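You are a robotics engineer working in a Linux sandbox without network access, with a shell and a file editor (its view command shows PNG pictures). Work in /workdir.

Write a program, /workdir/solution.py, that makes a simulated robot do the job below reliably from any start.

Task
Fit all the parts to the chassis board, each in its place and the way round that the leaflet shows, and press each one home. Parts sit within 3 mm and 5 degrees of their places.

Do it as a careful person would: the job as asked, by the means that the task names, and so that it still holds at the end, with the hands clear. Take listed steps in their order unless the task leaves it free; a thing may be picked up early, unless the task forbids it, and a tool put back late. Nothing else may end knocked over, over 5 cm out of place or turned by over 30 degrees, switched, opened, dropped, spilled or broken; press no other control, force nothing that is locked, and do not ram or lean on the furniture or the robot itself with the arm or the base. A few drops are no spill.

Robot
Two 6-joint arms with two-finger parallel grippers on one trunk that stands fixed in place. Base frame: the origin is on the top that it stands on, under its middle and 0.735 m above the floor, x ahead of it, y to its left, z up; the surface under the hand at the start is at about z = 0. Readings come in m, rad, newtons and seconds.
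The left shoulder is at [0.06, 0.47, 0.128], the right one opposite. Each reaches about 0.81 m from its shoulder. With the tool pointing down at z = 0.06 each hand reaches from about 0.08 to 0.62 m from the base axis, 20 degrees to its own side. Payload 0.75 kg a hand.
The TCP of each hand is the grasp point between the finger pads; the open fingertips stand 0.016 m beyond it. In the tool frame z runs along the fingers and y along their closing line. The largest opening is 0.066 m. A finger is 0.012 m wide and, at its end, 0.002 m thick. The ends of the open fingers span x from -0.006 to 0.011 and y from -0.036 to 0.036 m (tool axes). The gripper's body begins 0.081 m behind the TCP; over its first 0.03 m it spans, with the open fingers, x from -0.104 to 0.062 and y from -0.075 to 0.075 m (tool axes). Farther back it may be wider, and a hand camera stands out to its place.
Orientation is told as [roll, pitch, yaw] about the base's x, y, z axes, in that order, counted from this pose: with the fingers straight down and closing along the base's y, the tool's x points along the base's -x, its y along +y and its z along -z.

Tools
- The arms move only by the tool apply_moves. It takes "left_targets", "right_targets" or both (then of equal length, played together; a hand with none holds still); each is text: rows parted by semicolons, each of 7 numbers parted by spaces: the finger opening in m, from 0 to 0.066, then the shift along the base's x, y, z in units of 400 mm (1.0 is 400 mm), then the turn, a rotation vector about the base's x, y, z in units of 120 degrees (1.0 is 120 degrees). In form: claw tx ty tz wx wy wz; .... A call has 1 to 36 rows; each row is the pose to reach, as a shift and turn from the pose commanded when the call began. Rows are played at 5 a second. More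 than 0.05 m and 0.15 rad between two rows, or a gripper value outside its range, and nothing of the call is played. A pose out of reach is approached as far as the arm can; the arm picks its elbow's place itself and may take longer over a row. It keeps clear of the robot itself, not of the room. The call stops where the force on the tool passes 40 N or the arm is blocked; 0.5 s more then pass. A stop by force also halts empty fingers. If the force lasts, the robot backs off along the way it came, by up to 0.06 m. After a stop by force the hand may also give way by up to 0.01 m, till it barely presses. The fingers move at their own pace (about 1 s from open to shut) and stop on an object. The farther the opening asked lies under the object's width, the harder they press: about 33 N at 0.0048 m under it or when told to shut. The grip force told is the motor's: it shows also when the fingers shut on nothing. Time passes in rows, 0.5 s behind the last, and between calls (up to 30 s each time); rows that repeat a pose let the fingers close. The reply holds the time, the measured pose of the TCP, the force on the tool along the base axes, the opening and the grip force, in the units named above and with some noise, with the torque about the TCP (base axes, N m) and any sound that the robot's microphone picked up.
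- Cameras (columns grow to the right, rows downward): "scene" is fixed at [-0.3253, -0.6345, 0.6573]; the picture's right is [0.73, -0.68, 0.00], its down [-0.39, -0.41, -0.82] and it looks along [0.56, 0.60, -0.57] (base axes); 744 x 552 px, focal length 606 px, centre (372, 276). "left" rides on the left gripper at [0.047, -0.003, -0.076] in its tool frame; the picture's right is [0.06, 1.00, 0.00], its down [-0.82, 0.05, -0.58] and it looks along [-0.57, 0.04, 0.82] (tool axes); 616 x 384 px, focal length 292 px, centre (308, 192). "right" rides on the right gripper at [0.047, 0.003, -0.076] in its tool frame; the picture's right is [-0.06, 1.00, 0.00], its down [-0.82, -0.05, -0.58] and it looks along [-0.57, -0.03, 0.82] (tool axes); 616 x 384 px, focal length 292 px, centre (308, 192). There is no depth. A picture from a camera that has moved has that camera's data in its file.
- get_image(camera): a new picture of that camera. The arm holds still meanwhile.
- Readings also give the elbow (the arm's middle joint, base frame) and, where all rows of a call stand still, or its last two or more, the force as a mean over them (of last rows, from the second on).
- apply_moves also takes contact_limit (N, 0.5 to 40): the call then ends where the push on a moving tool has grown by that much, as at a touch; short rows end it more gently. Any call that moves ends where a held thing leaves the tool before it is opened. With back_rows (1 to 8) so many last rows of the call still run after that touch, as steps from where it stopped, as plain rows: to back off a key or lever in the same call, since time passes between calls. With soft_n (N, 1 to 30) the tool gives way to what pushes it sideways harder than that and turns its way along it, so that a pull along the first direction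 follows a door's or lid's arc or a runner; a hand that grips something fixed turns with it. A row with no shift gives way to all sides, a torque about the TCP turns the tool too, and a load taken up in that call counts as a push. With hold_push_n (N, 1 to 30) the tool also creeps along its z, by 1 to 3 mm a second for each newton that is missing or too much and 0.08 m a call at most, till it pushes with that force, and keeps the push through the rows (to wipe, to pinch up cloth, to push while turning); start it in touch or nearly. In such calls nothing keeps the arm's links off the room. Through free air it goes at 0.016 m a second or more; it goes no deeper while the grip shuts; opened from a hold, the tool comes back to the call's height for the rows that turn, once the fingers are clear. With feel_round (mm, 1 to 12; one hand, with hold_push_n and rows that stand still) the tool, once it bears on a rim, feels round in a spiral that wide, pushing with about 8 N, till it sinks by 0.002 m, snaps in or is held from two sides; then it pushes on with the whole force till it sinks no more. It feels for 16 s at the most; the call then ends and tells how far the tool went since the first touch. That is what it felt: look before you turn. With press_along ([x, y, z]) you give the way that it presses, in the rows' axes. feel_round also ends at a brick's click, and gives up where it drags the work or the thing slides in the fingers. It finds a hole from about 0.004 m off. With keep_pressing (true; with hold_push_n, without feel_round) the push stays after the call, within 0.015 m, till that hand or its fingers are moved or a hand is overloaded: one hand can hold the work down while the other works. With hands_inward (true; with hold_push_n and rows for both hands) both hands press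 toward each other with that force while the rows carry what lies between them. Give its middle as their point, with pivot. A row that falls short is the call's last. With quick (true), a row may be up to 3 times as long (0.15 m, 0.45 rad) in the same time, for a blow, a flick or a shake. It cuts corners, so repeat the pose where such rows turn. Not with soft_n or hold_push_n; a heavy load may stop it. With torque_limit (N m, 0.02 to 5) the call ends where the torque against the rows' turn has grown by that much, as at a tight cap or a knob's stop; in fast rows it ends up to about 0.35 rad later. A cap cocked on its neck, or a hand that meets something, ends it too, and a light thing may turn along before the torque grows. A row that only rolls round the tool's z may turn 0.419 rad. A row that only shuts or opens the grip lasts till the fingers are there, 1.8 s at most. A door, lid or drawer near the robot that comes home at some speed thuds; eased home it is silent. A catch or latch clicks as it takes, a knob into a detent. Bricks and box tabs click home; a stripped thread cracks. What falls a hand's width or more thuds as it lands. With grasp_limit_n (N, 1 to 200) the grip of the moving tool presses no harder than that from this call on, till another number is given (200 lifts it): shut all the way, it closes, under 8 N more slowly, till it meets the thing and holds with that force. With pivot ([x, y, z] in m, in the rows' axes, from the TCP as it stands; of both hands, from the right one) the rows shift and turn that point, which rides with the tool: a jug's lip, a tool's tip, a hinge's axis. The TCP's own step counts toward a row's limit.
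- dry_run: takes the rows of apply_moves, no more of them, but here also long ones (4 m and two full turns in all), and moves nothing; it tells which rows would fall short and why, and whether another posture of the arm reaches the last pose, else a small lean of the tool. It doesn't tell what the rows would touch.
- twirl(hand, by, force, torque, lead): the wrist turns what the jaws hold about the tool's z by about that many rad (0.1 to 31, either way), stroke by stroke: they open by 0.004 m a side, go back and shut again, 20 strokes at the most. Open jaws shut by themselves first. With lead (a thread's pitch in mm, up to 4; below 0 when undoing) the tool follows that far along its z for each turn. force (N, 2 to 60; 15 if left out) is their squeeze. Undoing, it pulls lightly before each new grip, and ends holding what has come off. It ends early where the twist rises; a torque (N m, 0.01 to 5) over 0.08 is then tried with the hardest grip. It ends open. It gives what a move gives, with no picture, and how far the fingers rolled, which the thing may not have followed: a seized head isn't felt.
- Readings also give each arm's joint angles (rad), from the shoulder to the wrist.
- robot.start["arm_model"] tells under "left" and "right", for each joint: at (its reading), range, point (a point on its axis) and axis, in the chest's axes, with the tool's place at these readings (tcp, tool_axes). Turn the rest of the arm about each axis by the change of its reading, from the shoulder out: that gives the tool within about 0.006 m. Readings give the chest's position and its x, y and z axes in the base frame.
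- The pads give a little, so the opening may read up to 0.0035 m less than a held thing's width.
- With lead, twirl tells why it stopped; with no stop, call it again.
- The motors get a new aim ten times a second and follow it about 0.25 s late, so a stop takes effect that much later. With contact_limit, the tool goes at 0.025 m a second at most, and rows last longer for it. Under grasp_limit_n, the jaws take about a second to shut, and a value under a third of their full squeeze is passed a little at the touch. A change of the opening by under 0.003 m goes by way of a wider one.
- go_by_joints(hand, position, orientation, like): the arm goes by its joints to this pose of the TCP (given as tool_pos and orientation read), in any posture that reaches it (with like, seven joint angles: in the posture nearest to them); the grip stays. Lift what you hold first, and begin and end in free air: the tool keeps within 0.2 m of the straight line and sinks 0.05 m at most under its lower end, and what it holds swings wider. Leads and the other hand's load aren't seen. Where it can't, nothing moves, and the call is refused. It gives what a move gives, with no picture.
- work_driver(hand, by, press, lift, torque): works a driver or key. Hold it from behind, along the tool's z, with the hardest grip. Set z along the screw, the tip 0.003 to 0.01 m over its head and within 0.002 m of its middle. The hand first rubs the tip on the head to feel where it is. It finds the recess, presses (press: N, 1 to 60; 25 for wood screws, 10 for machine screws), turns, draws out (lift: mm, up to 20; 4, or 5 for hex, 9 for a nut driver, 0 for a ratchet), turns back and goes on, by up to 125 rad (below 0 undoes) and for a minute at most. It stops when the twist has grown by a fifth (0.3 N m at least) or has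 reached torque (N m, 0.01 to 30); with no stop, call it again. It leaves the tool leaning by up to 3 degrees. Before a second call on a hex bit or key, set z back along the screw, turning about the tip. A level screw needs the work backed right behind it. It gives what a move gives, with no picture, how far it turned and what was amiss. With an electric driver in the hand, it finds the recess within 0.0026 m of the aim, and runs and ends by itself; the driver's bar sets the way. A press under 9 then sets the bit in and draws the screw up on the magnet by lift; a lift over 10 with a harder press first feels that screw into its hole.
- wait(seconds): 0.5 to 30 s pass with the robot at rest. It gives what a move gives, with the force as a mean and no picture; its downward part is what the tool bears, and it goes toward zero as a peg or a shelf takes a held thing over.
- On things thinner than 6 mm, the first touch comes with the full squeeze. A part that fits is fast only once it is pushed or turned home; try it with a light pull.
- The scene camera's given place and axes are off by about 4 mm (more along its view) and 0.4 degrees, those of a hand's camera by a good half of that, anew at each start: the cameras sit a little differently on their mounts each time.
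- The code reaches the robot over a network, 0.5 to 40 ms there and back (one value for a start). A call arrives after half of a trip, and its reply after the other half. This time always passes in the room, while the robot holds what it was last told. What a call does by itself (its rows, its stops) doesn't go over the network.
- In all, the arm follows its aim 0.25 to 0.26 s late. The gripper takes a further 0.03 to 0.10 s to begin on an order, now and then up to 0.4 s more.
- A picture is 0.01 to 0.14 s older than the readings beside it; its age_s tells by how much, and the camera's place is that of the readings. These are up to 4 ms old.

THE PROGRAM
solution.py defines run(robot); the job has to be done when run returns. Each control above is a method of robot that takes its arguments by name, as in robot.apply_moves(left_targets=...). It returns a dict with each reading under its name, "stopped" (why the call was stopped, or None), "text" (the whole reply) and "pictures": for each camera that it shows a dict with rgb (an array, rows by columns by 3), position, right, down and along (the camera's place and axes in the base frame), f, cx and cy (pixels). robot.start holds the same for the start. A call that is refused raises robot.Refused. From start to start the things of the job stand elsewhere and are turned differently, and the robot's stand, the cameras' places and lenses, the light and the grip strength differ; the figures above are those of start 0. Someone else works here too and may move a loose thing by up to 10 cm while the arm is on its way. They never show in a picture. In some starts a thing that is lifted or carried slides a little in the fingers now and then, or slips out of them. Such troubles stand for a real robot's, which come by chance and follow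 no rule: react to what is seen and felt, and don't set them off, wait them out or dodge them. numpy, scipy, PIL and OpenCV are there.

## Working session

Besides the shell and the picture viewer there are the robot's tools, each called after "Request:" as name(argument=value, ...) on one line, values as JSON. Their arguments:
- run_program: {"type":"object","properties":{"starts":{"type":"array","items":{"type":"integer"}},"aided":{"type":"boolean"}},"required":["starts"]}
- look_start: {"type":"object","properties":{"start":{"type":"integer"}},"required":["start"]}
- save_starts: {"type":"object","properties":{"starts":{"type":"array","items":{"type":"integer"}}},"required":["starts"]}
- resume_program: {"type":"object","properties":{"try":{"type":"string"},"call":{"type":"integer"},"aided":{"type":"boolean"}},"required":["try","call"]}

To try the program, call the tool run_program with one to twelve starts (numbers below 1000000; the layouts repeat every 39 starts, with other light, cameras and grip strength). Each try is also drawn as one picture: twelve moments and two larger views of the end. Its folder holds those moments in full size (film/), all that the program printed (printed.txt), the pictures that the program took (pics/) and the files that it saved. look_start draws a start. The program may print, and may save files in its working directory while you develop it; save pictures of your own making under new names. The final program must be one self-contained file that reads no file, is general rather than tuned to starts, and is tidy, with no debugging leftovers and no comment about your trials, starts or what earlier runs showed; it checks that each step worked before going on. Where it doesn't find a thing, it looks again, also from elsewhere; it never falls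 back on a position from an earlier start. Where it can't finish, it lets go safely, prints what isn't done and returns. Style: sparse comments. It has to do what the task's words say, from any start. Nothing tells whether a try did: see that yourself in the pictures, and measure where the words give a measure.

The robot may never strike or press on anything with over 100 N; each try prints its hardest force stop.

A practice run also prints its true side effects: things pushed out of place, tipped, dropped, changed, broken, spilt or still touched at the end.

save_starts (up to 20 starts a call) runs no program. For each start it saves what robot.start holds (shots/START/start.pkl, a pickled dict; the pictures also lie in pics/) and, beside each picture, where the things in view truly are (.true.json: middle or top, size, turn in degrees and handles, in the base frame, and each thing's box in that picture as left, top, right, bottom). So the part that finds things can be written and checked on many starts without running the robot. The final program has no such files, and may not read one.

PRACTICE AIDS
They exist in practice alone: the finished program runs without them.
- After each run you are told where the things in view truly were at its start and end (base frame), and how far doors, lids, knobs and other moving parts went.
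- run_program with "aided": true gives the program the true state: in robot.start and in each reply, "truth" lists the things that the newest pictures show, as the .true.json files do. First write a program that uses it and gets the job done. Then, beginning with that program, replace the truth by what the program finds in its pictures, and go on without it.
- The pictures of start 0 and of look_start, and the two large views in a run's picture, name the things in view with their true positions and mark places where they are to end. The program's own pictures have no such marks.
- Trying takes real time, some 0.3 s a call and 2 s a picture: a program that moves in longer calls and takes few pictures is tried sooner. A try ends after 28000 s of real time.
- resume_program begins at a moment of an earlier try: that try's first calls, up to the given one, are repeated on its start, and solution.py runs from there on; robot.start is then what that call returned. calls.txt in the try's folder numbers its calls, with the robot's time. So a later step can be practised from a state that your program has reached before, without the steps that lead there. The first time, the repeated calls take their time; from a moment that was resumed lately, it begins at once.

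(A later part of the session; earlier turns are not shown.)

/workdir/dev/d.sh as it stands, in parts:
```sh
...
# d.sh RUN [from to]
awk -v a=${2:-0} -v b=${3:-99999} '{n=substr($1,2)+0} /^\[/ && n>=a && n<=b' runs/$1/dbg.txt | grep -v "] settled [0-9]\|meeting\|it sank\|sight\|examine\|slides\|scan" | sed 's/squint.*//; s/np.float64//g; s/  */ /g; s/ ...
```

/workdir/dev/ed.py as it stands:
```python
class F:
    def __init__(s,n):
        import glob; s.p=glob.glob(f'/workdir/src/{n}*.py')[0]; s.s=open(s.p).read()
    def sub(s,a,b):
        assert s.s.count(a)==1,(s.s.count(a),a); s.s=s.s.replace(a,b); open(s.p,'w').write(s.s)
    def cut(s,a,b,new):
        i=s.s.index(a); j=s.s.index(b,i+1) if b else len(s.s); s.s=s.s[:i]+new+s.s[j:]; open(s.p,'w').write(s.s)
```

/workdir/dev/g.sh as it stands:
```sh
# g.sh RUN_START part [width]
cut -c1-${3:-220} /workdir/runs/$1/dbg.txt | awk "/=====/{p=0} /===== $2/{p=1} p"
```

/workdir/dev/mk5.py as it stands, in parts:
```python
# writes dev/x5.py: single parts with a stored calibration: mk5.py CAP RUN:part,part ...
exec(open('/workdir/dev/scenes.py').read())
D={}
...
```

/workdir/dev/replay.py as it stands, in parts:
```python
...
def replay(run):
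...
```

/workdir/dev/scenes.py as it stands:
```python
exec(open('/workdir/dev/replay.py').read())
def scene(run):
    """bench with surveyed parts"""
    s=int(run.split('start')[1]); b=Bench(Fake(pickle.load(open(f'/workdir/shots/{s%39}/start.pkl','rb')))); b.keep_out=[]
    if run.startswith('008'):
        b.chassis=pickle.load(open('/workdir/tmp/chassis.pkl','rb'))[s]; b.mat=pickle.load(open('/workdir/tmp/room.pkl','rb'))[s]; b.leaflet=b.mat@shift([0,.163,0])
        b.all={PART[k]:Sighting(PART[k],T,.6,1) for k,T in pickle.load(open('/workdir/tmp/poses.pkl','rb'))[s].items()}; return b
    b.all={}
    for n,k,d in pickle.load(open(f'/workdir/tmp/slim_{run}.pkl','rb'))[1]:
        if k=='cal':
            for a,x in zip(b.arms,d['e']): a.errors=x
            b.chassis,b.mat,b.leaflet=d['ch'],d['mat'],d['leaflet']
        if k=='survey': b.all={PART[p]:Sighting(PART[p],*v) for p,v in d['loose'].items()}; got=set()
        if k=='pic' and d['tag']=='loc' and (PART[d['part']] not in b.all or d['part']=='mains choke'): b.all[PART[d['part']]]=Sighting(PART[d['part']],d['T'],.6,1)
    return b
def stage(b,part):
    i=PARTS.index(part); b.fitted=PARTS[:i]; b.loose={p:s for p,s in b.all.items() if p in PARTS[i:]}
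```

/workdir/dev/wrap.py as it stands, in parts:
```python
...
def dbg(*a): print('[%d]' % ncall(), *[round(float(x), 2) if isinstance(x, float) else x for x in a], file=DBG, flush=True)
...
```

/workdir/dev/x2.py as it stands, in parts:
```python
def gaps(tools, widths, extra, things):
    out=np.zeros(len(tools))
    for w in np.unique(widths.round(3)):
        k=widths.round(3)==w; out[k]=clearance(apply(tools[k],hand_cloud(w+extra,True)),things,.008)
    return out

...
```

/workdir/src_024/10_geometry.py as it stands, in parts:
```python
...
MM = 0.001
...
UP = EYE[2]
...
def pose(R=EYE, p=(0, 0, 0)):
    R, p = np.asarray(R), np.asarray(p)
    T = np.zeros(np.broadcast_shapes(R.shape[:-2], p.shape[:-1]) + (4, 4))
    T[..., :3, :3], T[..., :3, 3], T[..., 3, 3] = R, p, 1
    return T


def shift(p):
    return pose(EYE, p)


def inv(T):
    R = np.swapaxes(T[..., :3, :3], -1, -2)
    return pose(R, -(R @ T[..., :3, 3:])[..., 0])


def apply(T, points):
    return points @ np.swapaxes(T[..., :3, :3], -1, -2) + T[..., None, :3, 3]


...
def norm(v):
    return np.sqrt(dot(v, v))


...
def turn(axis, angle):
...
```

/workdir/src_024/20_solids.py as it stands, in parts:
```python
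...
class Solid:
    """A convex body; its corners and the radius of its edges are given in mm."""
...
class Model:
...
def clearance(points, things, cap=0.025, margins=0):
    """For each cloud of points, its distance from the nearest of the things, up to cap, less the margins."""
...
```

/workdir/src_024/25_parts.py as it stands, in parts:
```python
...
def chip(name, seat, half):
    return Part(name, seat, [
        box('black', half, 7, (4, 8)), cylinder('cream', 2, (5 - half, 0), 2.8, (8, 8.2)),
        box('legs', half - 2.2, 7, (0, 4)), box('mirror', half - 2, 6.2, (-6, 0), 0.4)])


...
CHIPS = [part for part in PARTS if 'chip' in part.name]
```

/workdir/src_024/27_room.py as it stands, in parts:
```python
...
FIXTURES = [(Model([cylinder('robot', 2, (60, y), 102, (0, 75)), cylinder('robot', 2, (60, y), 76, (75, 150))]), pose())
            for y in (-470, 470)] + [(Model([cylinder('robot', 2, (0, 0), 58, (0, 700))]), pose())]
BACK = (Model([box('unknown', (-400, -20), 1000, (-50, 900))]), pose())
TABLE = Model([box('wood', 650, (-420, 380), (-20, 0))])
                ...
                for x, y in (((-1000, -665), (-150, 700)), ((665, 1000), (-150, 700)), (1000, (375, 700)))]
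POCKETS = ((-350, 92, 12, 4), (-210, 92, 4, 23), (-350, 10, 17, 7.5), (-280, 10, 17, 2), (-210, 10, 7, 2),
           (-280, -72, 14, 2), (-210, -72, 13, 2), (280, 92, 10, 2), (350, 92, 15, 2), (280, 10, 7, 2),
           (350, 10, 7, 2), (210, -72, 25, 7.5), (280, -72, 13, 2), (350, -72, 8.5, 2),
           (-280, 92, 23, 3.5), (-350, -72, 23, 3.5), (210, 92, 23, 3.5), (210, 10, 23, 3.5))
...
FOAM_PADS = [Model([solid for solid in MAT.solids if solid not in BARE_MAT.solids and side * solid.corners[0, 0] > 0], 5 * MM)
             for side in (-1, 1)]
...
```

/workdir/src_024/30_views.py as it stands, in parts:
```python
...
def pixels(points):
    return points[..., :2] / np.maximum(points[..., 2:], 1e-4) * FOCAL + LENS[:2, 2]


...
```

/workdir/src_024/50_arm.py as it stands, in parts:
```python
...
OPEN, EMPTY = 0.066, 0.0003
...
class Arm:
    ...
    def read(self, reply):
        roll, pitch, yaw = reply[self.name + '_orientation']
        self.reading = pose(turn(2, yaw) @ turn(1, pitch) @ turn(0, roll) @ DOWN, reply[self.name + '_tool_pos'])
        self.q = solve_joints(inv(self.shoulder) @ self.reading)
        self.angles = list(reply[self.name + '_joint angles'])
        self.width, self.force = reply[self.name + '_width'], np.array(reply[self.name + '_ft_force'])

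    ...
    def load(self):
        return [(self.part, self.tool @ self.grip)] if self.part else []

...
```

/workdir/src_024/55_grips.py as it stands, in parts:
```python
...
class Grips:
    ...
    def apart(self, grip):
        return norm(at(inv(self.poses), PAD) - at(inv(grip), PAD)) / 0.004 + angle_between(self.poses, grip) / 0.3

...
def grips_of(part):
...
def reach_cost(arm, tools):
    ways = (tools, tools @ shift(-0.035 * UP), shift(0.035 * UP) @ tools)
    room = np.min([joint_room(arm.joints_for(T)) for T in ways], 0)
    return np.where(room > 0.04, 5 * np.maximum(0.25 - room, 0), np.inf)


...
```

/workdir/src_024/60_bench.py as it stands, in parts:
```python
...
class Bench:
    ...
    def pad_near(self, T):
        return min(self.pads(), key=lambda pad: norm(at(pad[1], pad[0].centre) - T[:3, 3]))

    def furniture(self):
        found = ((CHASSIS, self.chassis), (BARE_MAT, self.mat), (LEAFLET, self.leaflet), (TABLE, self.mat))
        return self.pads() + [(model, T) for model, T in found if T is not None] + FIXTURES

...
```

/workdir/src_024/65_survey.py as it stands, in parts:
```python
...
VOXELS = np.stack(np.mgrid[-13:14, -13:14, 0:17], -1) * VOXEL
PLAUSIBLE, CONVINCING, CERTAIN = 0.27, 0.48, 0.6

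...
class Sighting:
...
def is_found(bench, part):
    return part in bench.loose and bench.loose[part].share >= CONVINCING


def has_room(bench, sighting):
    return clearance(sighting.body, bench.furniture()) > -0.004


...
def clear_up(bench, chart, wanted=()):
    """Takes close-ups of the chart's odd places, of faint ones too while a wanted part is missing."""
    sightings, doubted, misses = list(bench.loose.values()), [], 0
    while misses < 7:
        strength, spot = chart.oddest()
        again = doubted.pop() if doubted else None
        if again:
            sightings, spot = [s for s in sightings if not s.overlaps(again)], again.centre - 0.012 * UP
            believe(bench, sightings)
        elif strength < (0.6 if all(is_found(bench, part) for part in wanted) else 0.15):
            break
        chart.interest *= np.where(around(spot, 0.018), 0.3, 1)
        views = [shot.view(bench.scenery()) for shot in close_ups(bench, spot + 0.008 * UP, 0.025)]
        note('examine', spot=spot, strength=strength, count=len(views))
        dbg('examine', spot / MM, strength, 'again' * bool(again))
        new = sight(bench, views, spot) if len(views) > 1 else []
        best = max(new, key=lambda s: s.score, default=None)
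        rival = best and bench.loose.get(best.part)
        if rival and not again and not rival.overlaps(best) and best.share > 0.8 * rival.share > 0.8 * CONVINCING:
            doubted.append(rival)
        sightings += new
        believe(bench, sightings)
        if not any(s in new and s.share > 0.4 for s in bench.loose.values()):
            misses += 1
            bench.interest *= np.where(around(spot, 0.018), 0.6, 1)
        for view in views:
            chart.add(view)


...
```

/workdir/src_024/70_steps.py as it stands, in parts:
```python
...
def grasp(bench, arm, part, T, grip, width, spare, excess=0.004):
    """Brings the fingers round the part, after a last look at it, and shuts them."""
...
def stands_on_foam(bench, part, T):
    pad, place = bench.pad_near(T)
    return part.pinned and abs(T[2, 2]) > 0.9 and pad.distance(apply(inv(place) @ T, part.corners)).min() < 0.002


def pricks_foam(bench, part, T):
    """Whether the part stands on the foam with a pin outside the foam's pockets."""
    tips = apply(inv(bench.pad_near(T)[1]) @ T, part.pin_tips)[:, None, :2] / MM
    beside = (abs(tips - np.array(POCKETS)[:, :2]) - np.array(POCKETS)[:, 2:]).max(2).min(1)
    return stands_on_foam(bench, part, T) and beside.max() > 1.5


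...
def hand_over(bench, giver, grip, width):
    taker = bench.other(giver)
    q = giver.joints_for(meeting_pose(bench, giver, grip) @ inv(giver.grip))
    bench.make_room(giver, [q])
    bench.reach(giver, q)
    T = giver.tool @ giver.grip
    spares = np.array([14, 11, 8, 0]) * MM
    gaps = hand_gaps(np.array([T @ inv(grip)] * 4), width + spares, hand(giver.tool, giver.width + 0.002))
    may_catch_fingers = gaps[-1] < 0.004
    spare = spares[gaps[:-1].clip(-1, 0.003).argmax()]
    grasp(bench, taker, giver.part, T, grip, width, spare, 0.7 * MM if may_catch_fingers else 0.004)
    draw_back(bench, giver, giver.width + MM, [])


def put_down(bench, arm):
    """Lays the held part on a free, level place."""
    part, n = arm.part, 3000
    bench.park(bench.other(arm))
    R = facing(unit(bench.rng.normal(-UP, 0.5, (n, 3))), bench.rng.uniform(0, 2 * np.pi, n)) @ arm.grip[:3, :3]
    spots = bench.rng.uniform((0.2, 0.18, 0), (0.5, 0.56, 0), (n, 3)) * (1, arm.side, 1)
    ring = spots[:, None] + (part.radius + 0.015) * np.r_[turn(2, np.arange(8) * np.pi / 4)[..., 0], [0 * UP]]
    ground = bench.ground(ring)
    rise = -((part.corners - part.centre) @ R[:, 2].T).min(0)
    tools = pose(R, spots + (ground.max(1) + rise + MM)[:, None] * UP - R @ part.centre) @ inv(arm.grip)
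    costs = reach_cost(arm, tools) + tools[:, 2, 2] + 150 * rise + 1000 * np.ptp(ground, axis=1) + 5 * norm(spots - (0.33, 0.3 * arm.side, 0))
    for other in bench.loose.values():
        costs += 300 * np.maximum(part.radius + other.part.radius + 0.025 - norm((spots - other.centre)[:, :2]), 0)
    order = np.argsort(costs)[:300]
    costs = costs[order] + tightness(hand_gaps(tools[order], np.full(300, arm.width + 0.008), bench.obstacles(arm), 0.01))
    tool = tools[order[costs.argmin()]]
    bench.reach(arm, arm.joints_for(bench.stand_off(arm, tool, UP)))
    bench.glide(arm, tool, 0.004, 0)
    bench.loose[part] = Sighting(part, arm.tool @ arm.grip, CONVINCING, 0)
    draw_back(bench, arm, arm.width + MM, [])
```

View /workdir/tmp/m.png

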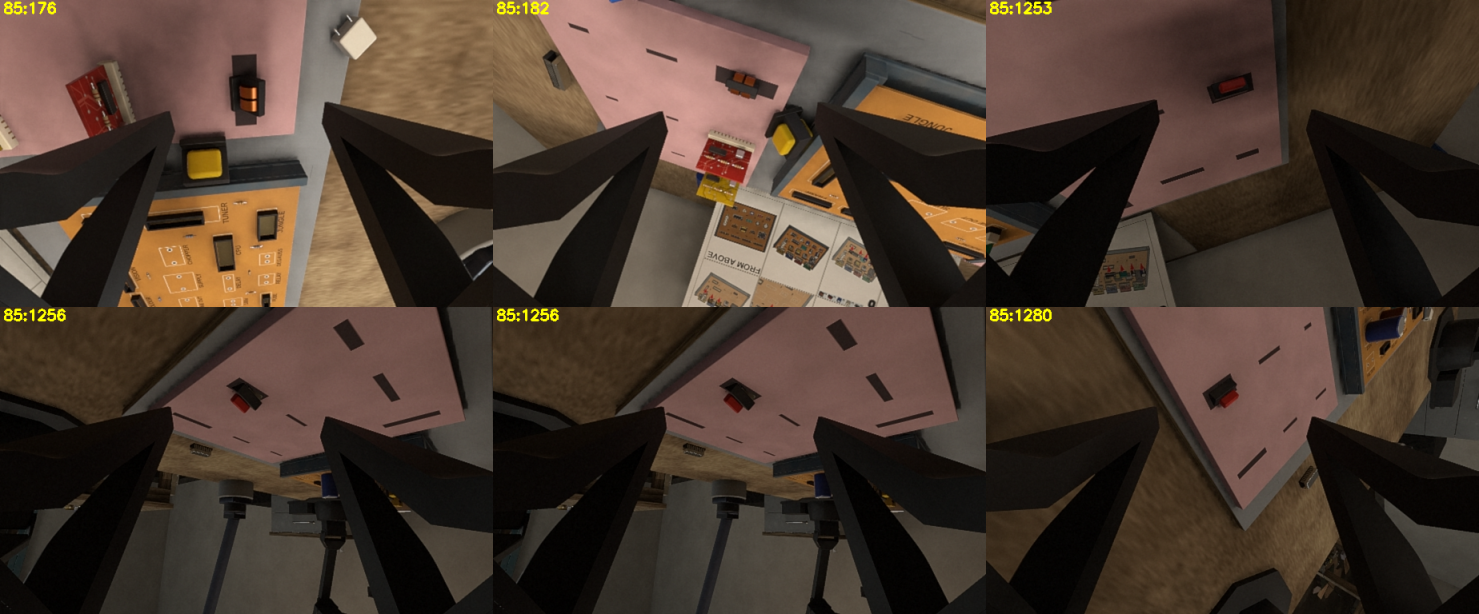

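```bash
cd /workdir; cat > /tmp/e.py <<'EOF'
exec(open('dev/ed.py').read())
F('65').sub('''    return clearance(sighting.body, bench.furniture()) > -0.004
''','''    """A part that is seen fairly well may have sunk into a pocket of the foam, but into nothing else."""
    sunk = shift(-POCKET_DEPTH * UP * (sighting.share > FAIR))
    things = [(model, sunk @ T if model in FOAM_PADS else T) for model, T in bench.furniture()]
    return clearance(sighting.body, things) > -0.004
''')
f=F('65')
f.sub("PLAUSIBLE, CONVINCING, CERTAIN = 0.27, 0.48, 0.6","PLAUSIBLE, FAIR, CONVINCING, CERTAIN = 0.27, 0.4, 0.48, 0.6")
f.sub("s in new and s.share > 0.4 for","s in new and s.share > FAIR for")
F('27').sub("POCKETS = ((-350","POCKET_DEPTH = 0.007\nPOCKETS = ((-350")
f=F('70')
f.sub('''def pricks_foam(bench, part, T):
    """Whether the part stands on the foam with a pin outside the foam's pockets."""
    tips = apply(inv(bench.pad_near(T)[1]) @ T, part.pin_tips)[:, None, :2] / MM
    beside = (abs(tips - np.array(POCKETS)[:, :2]) - np.array(POCKETS)[:, 2:]).max(2).min(1)
    return stands_on_foam(bench, part, T) and beside.max() > 1.5
''','''def beside_pockets(bench, points):
    """How far each of the points is from the nearest pocket, seen from above."""
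    local, pockets = apply(inv(bench.pad_near(shift(points.mean(0)))[1]), points), np.array(POCKETS) * MM
    return (abs(local[:, None, :2] - pockets[:, :2]) - pockets[:, 2:]).max(2).min(1)


def pricks_foam(bench, part, T):
    return stands_on_foam(bench, part, T) and beside_pockets(bench, apply(T, part.pin_tips)).max() > 1.5 * MM
''')
f.sub('''    costs = reach_cost(arm, tools) + tools[:, 2, 2] + 150 * rise + 1000 * np.ptp(ground, axis=1) + 5 * norm(spots - (0.33, 0.3 * arm.side, 0))
''','''    costs = reach_cost(arm, tools) + tools[:, 2, 2] + 150 * rise + 5 * norm(spots - (0.33, 0.3 * arm.side, 0))
    costs += 1000 * np.ptp(ground, axis=1) + 300 * np.maximum(part.radius + 0.005 - beside_pockets(bench, spots), 0)
''')
EOF
python3 /tmp/e.py; for s in 83 116; do echo == $s; grep "long chip" runs/024_start$s/dbg.txt | grep "LOCATED\|pocket\|=====" | sed 's/np.float64//g; s/  */ /g' | cut -c1-140; done; dev/g.sh 024_start87 "short chip" | grep -v "] settled [0-9]\|meeting\|it sank\|sight\|examine\|slides\|scan" | sed 's/squint.*//; s/  */ /g' | cut -c1-130; python3 dev/slim.py 024_start{85,83,116,87} 
```

```text
== 83
[64] pocket long chip ((0.1963059482733678), array([-1.26, 0.1 , -1.99]), np.False_)
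[1005] ===== long chip
[1015] LOCATED long chip [163.75 485.22 8.16] moved [-2.09 -6.49 -5.34] up [0.01 0. 1. ] share 0.51 lead 0.06
[1039] pocket long chip ((0.1671737654592998), array([-0. , 1.03, -3.34]), np.False_)
[1150] ===== long chip
[1158] LOCATED long chip [ 247.31 -101.11 19.85] moved [-0.49 -0.29 0.62] up [0.16 0.04 0.99] share 0.57 lead 0.77
== 116
[71] pocket long chip ((0.2000580913215757), array([ 0.74, 0.55, -1.46]), np.False_)
[1074] ===== long chip
[1083] LOCATED long chip [453.41 135.47 20.91] moved [-1.57 5.44 1.86] up [ 0.52 -0.05 0.85] share 0.43 lead 0.11
[1090] pocket long chip ((0.19318627571791036), array([-1.5 , -0.34, -0.4 ]), np.False_)
[1142] ===== long chip
[1148] LOCATED long chip [ 234.78 -149.69 20.54] moved [-0.74 -0.59 -0.26] up [0.07 0.07 1. ] share 0.76 lead 0.77bash: dev/g.sh: Permission denied
```

```bash
cd /workdir; cat > dev/sv2.py <<'EOF'
import re,sys,ast
for run in sys.argv[1:]:
    out=[]
    for l in open(f'/workdir/runs/{run}/dbg.txt'):
        if '=====' in l: break
        if 'examine' in l: v=re.findall(r'-?\d+\.?\d*',l); cur=f"({float(v[1]):.0f},{float(v[2]):.0f}) {v[4]}{'A' if 'again' in l else ''}"
        if 'sight' in l:
            s=sorted(ast.literal_eval(l[l.index('sight')+6:]),key=lambda x:-x[1])[:2]; out.append(cur+' '+' '.join(f'{n[:7]}:{x}' for n,x in s if x>.3))
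    print(run,'; '.join(out))
EOF
python3 dev/sv2.py 024_start83 024_start116;  bash dev/g.sh 024_start87 "short chip" | grep -v "] settled [0-9]\|meeting\|it sank\|sight\|examine\|slides\|scan" | sed 's/squint.*//; s/  */ /g' | cut -c1-130 | head -50
```

```text
024_start83 (332,-72) 0.9 blue ca:0.71 red car:0.63; (284,-40) 0.96 short c:0.4 silver :0.35; (240,-164) 0.94 mains c:0.65; (240,436) 0.9 delay l:0.79; (344,512) 0.91 gold he:0.67 short c:0.53; (516,-404) 0.88 yellow :0.63 short c:0.38; (372,-372) 0.87 relay:0.81; (300,-52) 0.85 silver :0.43; (472,-140) 0.83 yellow :0.58; (400,348) 0.82 flyback:0.46 short c:0.35; (476,364) 0.84 green c:0.58; (552,308) 0.84 fuse ca:0.63; (580,452) 0.83 brown c:0.69; (548,-132) 0.71 thermis:0.4 tuner:0.39; (308,440) 0.67 blue ca:0.57; (168,508) 0.65 long ch:0.5 tuner:0.46; (156,524) 0.64 long ch:0.58 short c:0.52; (600,-136) 0.74 tuner:0.31; (572,-132) 0.64 short c:0.31; (252,-124) 0.63 short c:0.35; (584,388) 0.6 tuner:0.65 thermis:0.55; (620,-132) 0.64 tuner:0.51 thermis:0.46
024_start116 (280,-404) 0.92 yellow :0.68 short c:0.35; (200,-308) 0.92 mains c:0.66 short c:0.31; (488,176) 0.91 delay l:0.85 short c:0.58; (488,0) 0.93 blue ca:0.84 blue ca:0.46; (400,-420) 0.91 silver :0.83 short c:0.49; (172,288) 0.9 gold he:0.67; (372,448) 0.85 short c:0.78 long ch:0.54; (455,141) 0.84A long ch:0.54 short c:0.41; (572,-276) 0.83 relay:0.78; (476,-184) 0.84 yellow :0.69; (388,-188) 0.86 red car:0.68; (452,-392) 0.83 thermis:0.66; (268,456) 0.81 fuse ca:0.73; (240,372) 0.81 brown c:0.66; (472,304) 0.7 green c:0.69; (392,328) 0.69 flyback:0.52 short c:0.32; (304,384) 0.68 blue ca:0.62; (248,-164) 0.68 short c:0.66; (369,445) 0.51A short c:0.7 mains c:0.31; (168,-436) 0.51 short c:0.43 long ch:0.42; (364,328) 0.49 ; (476,324) 0.49 green c:0.39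; (236,-148) 0.47 short c:0.62; (369,446) 0.45A short c:0.72 mains c:0.36; (556,344) 0.46 thermis:0.49 silver :0.33; (292,-420) 0.44 
[1198] ===== short chip
[1206] LOCATED short chip [337.37 445.73 9.01] moved [-0.52 0.95 -0.5 ] up [0.01 0.02 1. ] share 0.72 lead 1.34
[1206] pick left 5.1 pad [-6. 0. 7.1] spare 14.0
[1210] pre [ 0.28 -0.13 -0.87] 0.04 share 0.87 10.51
[1214] width 14.0 for 14.0
[1226] inspect left [-0.39 -0.4 -0.6 ] [-0.59 -0.61 0.33] share 0.4 lead 0.77 
[1226] held cost 0.42 seat [3.05 5.94 6.2 6.64] pad [-7.08 -0.35 7.53] up [ 0.01 -0.01 -1. ] pass None
[1232] hover slid 0.68 seat [-0.24 0.43 -0.87 10.05 5.15 -1.13] 0.88 1448.02
[1240] peck [1.86 1.24 5.95] 2.6
[1242] rub feel [1.12 0.65 1.82] 3.4
[1244] press 8 [1.62 0.85 1.22] 13.4
[1245] press 13 [1.97 0.86 1.15] 18.5
[1246] press 17 [2.56 0.87 0.99] 25.0
[1249] hover slid 2.53 seat [-0.35 0.1 -0.84 7.69 5.74 -0.66] 0.88 1389.97
[1256] peck [1.06 0.85 4.79] 1.5
[1257] reply {'the left tool went since the first touch': [-0.0003, 0.001, -0.0008]}
[1257] rub feel [0.52 1.19 0.27] 11.5
[1259] press 8 [0.96 1.28 0.33] 15.0
[1260] press 13 [1.38 1.24 0.02] 19.8
[1261] press 17 [ 1.67 1.3 -0.14] 24.4
[1263] SETBACK it would not go home
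[1274] inspect left [ 0.4 -0.07 -3.18] [-0.24 9.29 -0.14] share 0.39 lead 0.6 
[1274] held cost 1.17 seat [inf inf inf inf] pad [-6.82 -0.39 5.51] up [-0.15 -0.02 -0.99] pass 960
[1278] pre [-0.02 0.35 2.02] 0.73 share 0.35 13.29
[1281] width 35.0 for 32.0
[1283] SETBACK the fingers did not get hold of it
[1293] inspect left [0.11 0.02 0.08] [-0.02 -0.06 -0.02] share 0.43 lead 0.54 
[1293] held cost 1.2 seat [inf inf inf inf] pad [-6.93 -0.37 5.6 ] up [-0.15 -0.02 -0.99] pass 1028
[1298] pre [-1.88 0.12 -0.29] 0.67 share 0.7 9.36
[1301] width 35.0 for 32.0
[1303] SETBACK the fingers did not get hold of it
[1314] inspect left [-0.14 -0.05 0.12] [ 0.61 0.01 -0.05] share 0.41 lead 0.48 
[1314] held cost 1.17 seat [inf inf inf inf] pad [-6.77 -0.38 5.69] up [-0.15 -0.01 -0.99] pass 984
[1320] pre [-1.4 1.07 0.87] 1.26 share 0.51 13.43
[1324] width 35.0 for 36.0
[1337] inspect right [ 0.6 -0.07 -3.74] [ 0.28 2.79 -0.7 ] share 0.43 lead 0.53 
[1337] held cost 1.19 seat [inf inf inf inf] pad [0.07 1.54 8.63] up [-0.67 0. 0.74] pass 509
[1343] pre [-1.04 0.71 1.39] 0.09 share 0.82 8.2
[1347] width 14.0 for 14.0
[1359] inspect left [ 0.64 -0.15 0.38] [3.24 0.61 0.09] share 0.42 lead 0.52 
[1359] held cost 1.22 seat [inf inf inf inf] pad [-2.26 -0.31 7.84] up [-0.01 0.06 -1. ] pass 775
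[1363] pre [ 0.12 -0.14 0.54] 0.64 share 0.55 10.14
[1365] width 14.0 for 14.0
[1380] inspect right [ 0.4 -1.72 1.1 ] [ 0.15 -0.16 -0.35] share 0.55 lead 0.78 
[1380] held cost 0.47 seat [inf inf inf inf] pad [13.12 -0.35 3.87] up [-0.97 0.01 0.26] pass 509
[1385] pre [0.34 0.48 0.02] 0.4 share 0.71 9.59
[1387] width 14.0 for 14.0
[1399] inspect left [ 0.44 -0.05 -0.99] [ 0.01 0.4 -0.25] share 0.4 lead 0.63 
[1399] held cost 0.89 seat [ inf 8.7 6.19 5.75] pad [-1.34 -0.31 5.13] up [-0.01 -0. -1. ] pass None
[1403] hover slid 1.25 seat [-0.43 0.38 -1.37 7.41 5.33 -1.47] 0.93 1612.5
```

```bash
cd /workdir; grep -n "def cylinder" -A12 src/20_solids.py; grep pocket runs/023_start69/dbg.txt; cat > /tmp/e.py <<'EOF'
exec(open('dev/ed.py').read())
f=F('65')
f.sub('''    return clearance(sighting.body, things) > -0.004
''','''    thickness = (sighting.part.high - sighting.part.low).min()
    return clearance(sighting.body, things) > -0.004 and clearance(sighting.centre[None], things) > thickness / 4
''')
f.sub('''    return part in bench.loose and bench.loose[part].share >= CONVINCING
''','''    """Many a dark thing looks somewhat like a chip."""
    return part in bench.loose and bench.loose[part].share >= (CERTAIN if part in CHIPS else CONVINCING)
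''')
f=F('70')
f.sub('''    may_catch_fingers = gaps[-1] < 0.004
    spare = spares[gaps[:-1].clip(-1, 0.003).argmax()]
    grasp(bench, taker, giver.part, T, grip, width, spare, 0.7 * MM if may_catch_fingers else 0.004)
''','''    known, may_catch_fingers = grips_of(giver.part), gaps[-1] < 0.004
    widest = known.widths[known.apart(grip) < 1.5].max() + 0.7 * MM if may_catch_fingers else OPEN
    spare = spares[gaps[:-1].clip(-1, 0.003).argmax()]
    grasp(bench, taker, giver.part, T, grip, width, spare, min(widest - width, 0.004))
''')
F('27').sub('''BACK = (Model''','''OCTAGON = turn(2, np.arange(0.5, 8) * np.pi / 4)[:, :2, 0]
BASE_PLATES = [(Model([Solid('robot', [(*corner, z) for corner in 110 * OCTAGON + (60, y) for z in (0, 20)])]), pose())
               for y in (-470, 470)]
BACK = (Model''')
F('60').sub("if T is not None] + FIXTURES","if T is not None] + BASE_PLATES + FIXTURES")
EOF
python3 /tmp/e.py; (python3 dev/slim.py 024_start{112,114,79,81} &  python3 dev/slim.py 024_start{90,102,104,105}; wait); cat > dev/t38.py <<'EOF'
exec(open('/workdir/dev/scenes.py').read())
R=[]
for f in sorted(glob.glob('tmp/slim_018*')+glob.glob('tmp/slim_024*')):
    run=f[9:-4]; b=scene(run)
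    for n,k,d in pickle.load(open(f,'rb'))[1]:
        if k=='pic' and d['tag']=='loc':
            p=PART[d['part']]; s=Sighting(p,d['T'],.3,0); F=b.furniture()
            R.append((round((clearance(s.centre[None],F)-(p.high-p.low).min()/4)/MM,1),round(clearance(s.body,F)/MM,1),run,n,p.name,(s.centre/MM).round()))
R.sort(key=lambda r:r[0]); print(len(R))
for r in R:
    if r[0]<1.8 or r[1]<-2: print(*r)
b,shots,notes,qs=replay('024_start83'); T=[]
for n in (1011,1013,1015):
    while n not in shots: n-=1
    s=shots[n]; im=np.uint8(255*(s.rgb[...,::-1]/255)**.6).copy()
    for z in (0,20):
        u=pixels(apply(inv(s.camera),np.array([(*c,z) for c in 110*OCTAGON+(60,470)])*MM)); cv2.polylines(im,[np.int32(u)],True,(0,255,255*(z>0)),1)
    T.append(im)
cv2.imwrite('tmp/m.png',np.hstack(T))
EOF
python3 dev/t38.py
```

```text
53:def cylinder(material, axis, centre, r, extent, radius=0.0):
54-    sides = 8 if r < 1.5 else 16 if r < 6 else 32
55-    ring = [(centre[0] + r * np.cos(a), centre[1] + r * np.sin(a)) for a in np.arange(sides) * 2 * np.pi / sides]
56-    return Solid(material, [np.insert(p, axis, end) for p in ring for end in span(extent)], radius)
57-
58-
59-class Model:
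60-    def __init__(self, solids, step=1.5 * MM):
61-        self.solids, self.step = solids, step
62-        self.corners = np.concatenate([s.corners for s in solids])
63-        self.low, self.high = self.corners.min(0), self.corners.max(0)
64-        self.centre = (self.low + self.high) / 2
65-        self.radius = norm(self.corners - self.centre).max()
[9] pocket long chip (np.float64(0.4543991410324724), array([0.96, 0.06, 2.71]), np.True_)
511
-10.7 -13.8 018_start41 1173 brown capacitor [153. 483.   6.]
-6.9 -3.1 018_start69 929 long chip [449. -67.  16.]
-6.7 -3.4 018_start69 1288 long chip [449. -66.  17.]
-6.5 -3.4 018_start69 922 long chip [449. -66.  17.]
-3.6 -2.7 024_start116 1083 long chip [453. 135.  21.]
-3.0 -9.8 018_start69 948 mains choke [ 186. -334.    2.]
-1.4 -5.2 024_start83 1015 long chip [164. 485.   8.]
-0.1 -5.9 018_start69 478 silver heat sink [489. -57.  16.]
1.1 -1.2 018_start76 1137 delay line [216. 242.  15.]
1.3 -5.5 024_start85 1256 fuse carrier [376. 325.  28.]
1.7 -0.5 024_start90 1093 delay line [244. 429.  16.]
4.7 -9.7 024_start104 1174 short chip [359. 378.   8.]
11.0 -7.2 024_start90 884 tuner [591. 308.  15.]
11.2 -2.6 024_start116 843 blue capacitor [483.  -3.  29.]
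```

View /workdir/tmp/m.png

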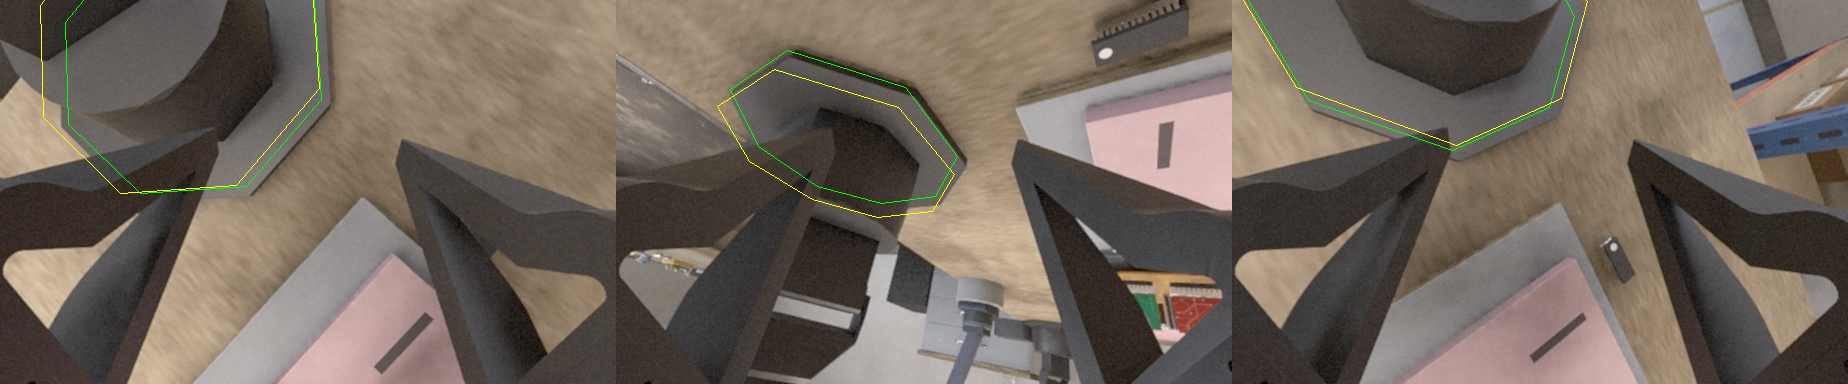

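```bash
cd /workdir && diff -r src_024 src; cat dev/t36.py | head -60
```

```text
diff -r src_024/27_room.py src/27_room.py
16a17,19
> OCTAGON = turn(2, np.arange(0.5, 8) * np.pi / 4)[:, :2, 0]
> BASE_PLATES = [(Model([Solid('robot', [(*corner, z) for corner in 110 * OCTAGON + (60, y) for z in (0, 20)])]), pose())
>                for y in (-470, 470)]
20a24
> POCKET_DEPTH = 0.007
diff -r src_024/60_bench.py src/60_bench.py
49c49
<         return self.pads() + [(model, T) for model, T in found if T is not None] + FIXTURES
---
>         return self.pads() + [(model, T) for model, T in found if T is not None] + BASE_PLATES + FIXTURES
diff -r src_024/65_survey.py src/65_survey.py
7c7
< PLAUSIBLE, CONVINCING, CERTAIN = 0.27, 0.48, 0.6
---
> PLAUSIBLE, FAIR, CONVINCING, CERTAIN = 0.27, 0.4, 0.48, 0.6
122c122,123
<     return part in bench.loose and bench.loose[part].share >= CONVINCING
---
>     """Many a dark thing looks somewhat like a chip."""
>     return part in bench.loose and bench.loose[part].share >= (CERTAIN if part in CHIPS else CONVINCING)
126c127,131
<     return clearance(sighting.body, bench.furniture()) > -0.004
---
>     """A part that is seen fairly well may have sunk into a pocket of the foam, but into nothing else."""
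>     sunk = shift(-POCKET_DEPTH * UP * (sighting.share > FAIR))
>     things = [(model, sunk @ T if model in FOAM_PADS else T) for model, T in bench.furniture()]
>     thickness = (sighting.part.high - sighting.part.low).min()
>     return clearance(sighting.body, things) > -0.004 and clearance(sighting.centre[None], things) > thickness / 4
179c184
<         if not any(s in new and s.share > 0.4 for s in bench.loose.values()):
---
>         if not any(s in new and s.share > FAIR for s in bench.loose.values()):
diff -r src_024/70_steps.py src/70_steps.py
52a53,58
> def beside_pockets(bench, points):
>     """How far each of the points is from the nearest pocket, seen from above."""
>     local, pockets = apply(inv(bench.pad_near(shift(points.mean(0)))[1]), points), np.array(POCKETS) * MM
>     return (abs(local[:, None, :2] - pockets[:, :2]) - pockets[:, 2:]).max(2).min(1)
> 
> 
54,57c60
<     """Whether the part stands on the foam with a pin outside the foam's pockets."""
<     tips = apply(inv(bench.pad_near(T)[1]) @ T, part.pin_tips)[:, None, :2] / MM
<     beside = (abs(tips - np.array(POCKETS)[:, :2]) - np.array(POCKETS)[:, 2:]).max(2).min(1)
<     return stands_on_foam(bench, part, T) and beside.max() > 1.5
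---
>     return stands_on_foam(bench, part, T) and beside_pockets(bench, apply(T, part.pin_tips)).max() > 1.5 * MM
189c192,193
<     may_catch_fingers = gaps[-1] < 0.004
---
>     known, may_catch_fingers = grips_of(giver.part), gaps[-1] < 0.004
>     widest = known.widths[known.apart(grip) < 1.5].max() + 0.7 * MM if may_catch_fingers else OPEN
191c195
<     grasp(bench, taker, giver.part, T, grip, width, spare, 0.7 * MM if may_catch_fingers else 0.004)
---
>     grasp(bench, taker, giver.part, T, grip, width, spare, min(widest - width, 0.004))
205c209,210
<     costs = reach_cost(arm, tools) + tools[:, 2, 2] + 150 * rise + 1000 * np.ptp(ground, axis=1) + 5 * norm(spots - (0.33, 0.3 * arm.side, 0))
---
>     costs = reach_cost(arm, tools) + tools[:, 2, 2] + 150 * rise + 5 * norm(spots - (0.33, 0.3 * arm.side, 0))
>     costs += 1000 * np.ptp(ground, axis=1) + 300 * np.maximum(part.radius + 0.005 - beside_pockets(bench, spots), 0)
exec(open('/workdir/dev/scenes.py').read())
def dbg(*a): print('   ',*a)
for run,n in (('018_start75','delay line'),('018_start73','mains choke'),('015_start25','mains choke')):
    b=scene(run); p=PART[n]; stage(b,p); t=time.time(); pl=plan_for(b,p); print(run,time.time()-t)
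    for _ in range(4): t=time.time(); pl.pick_askew(b.loose[p].T,b.rng); print(time.time()-t)
```

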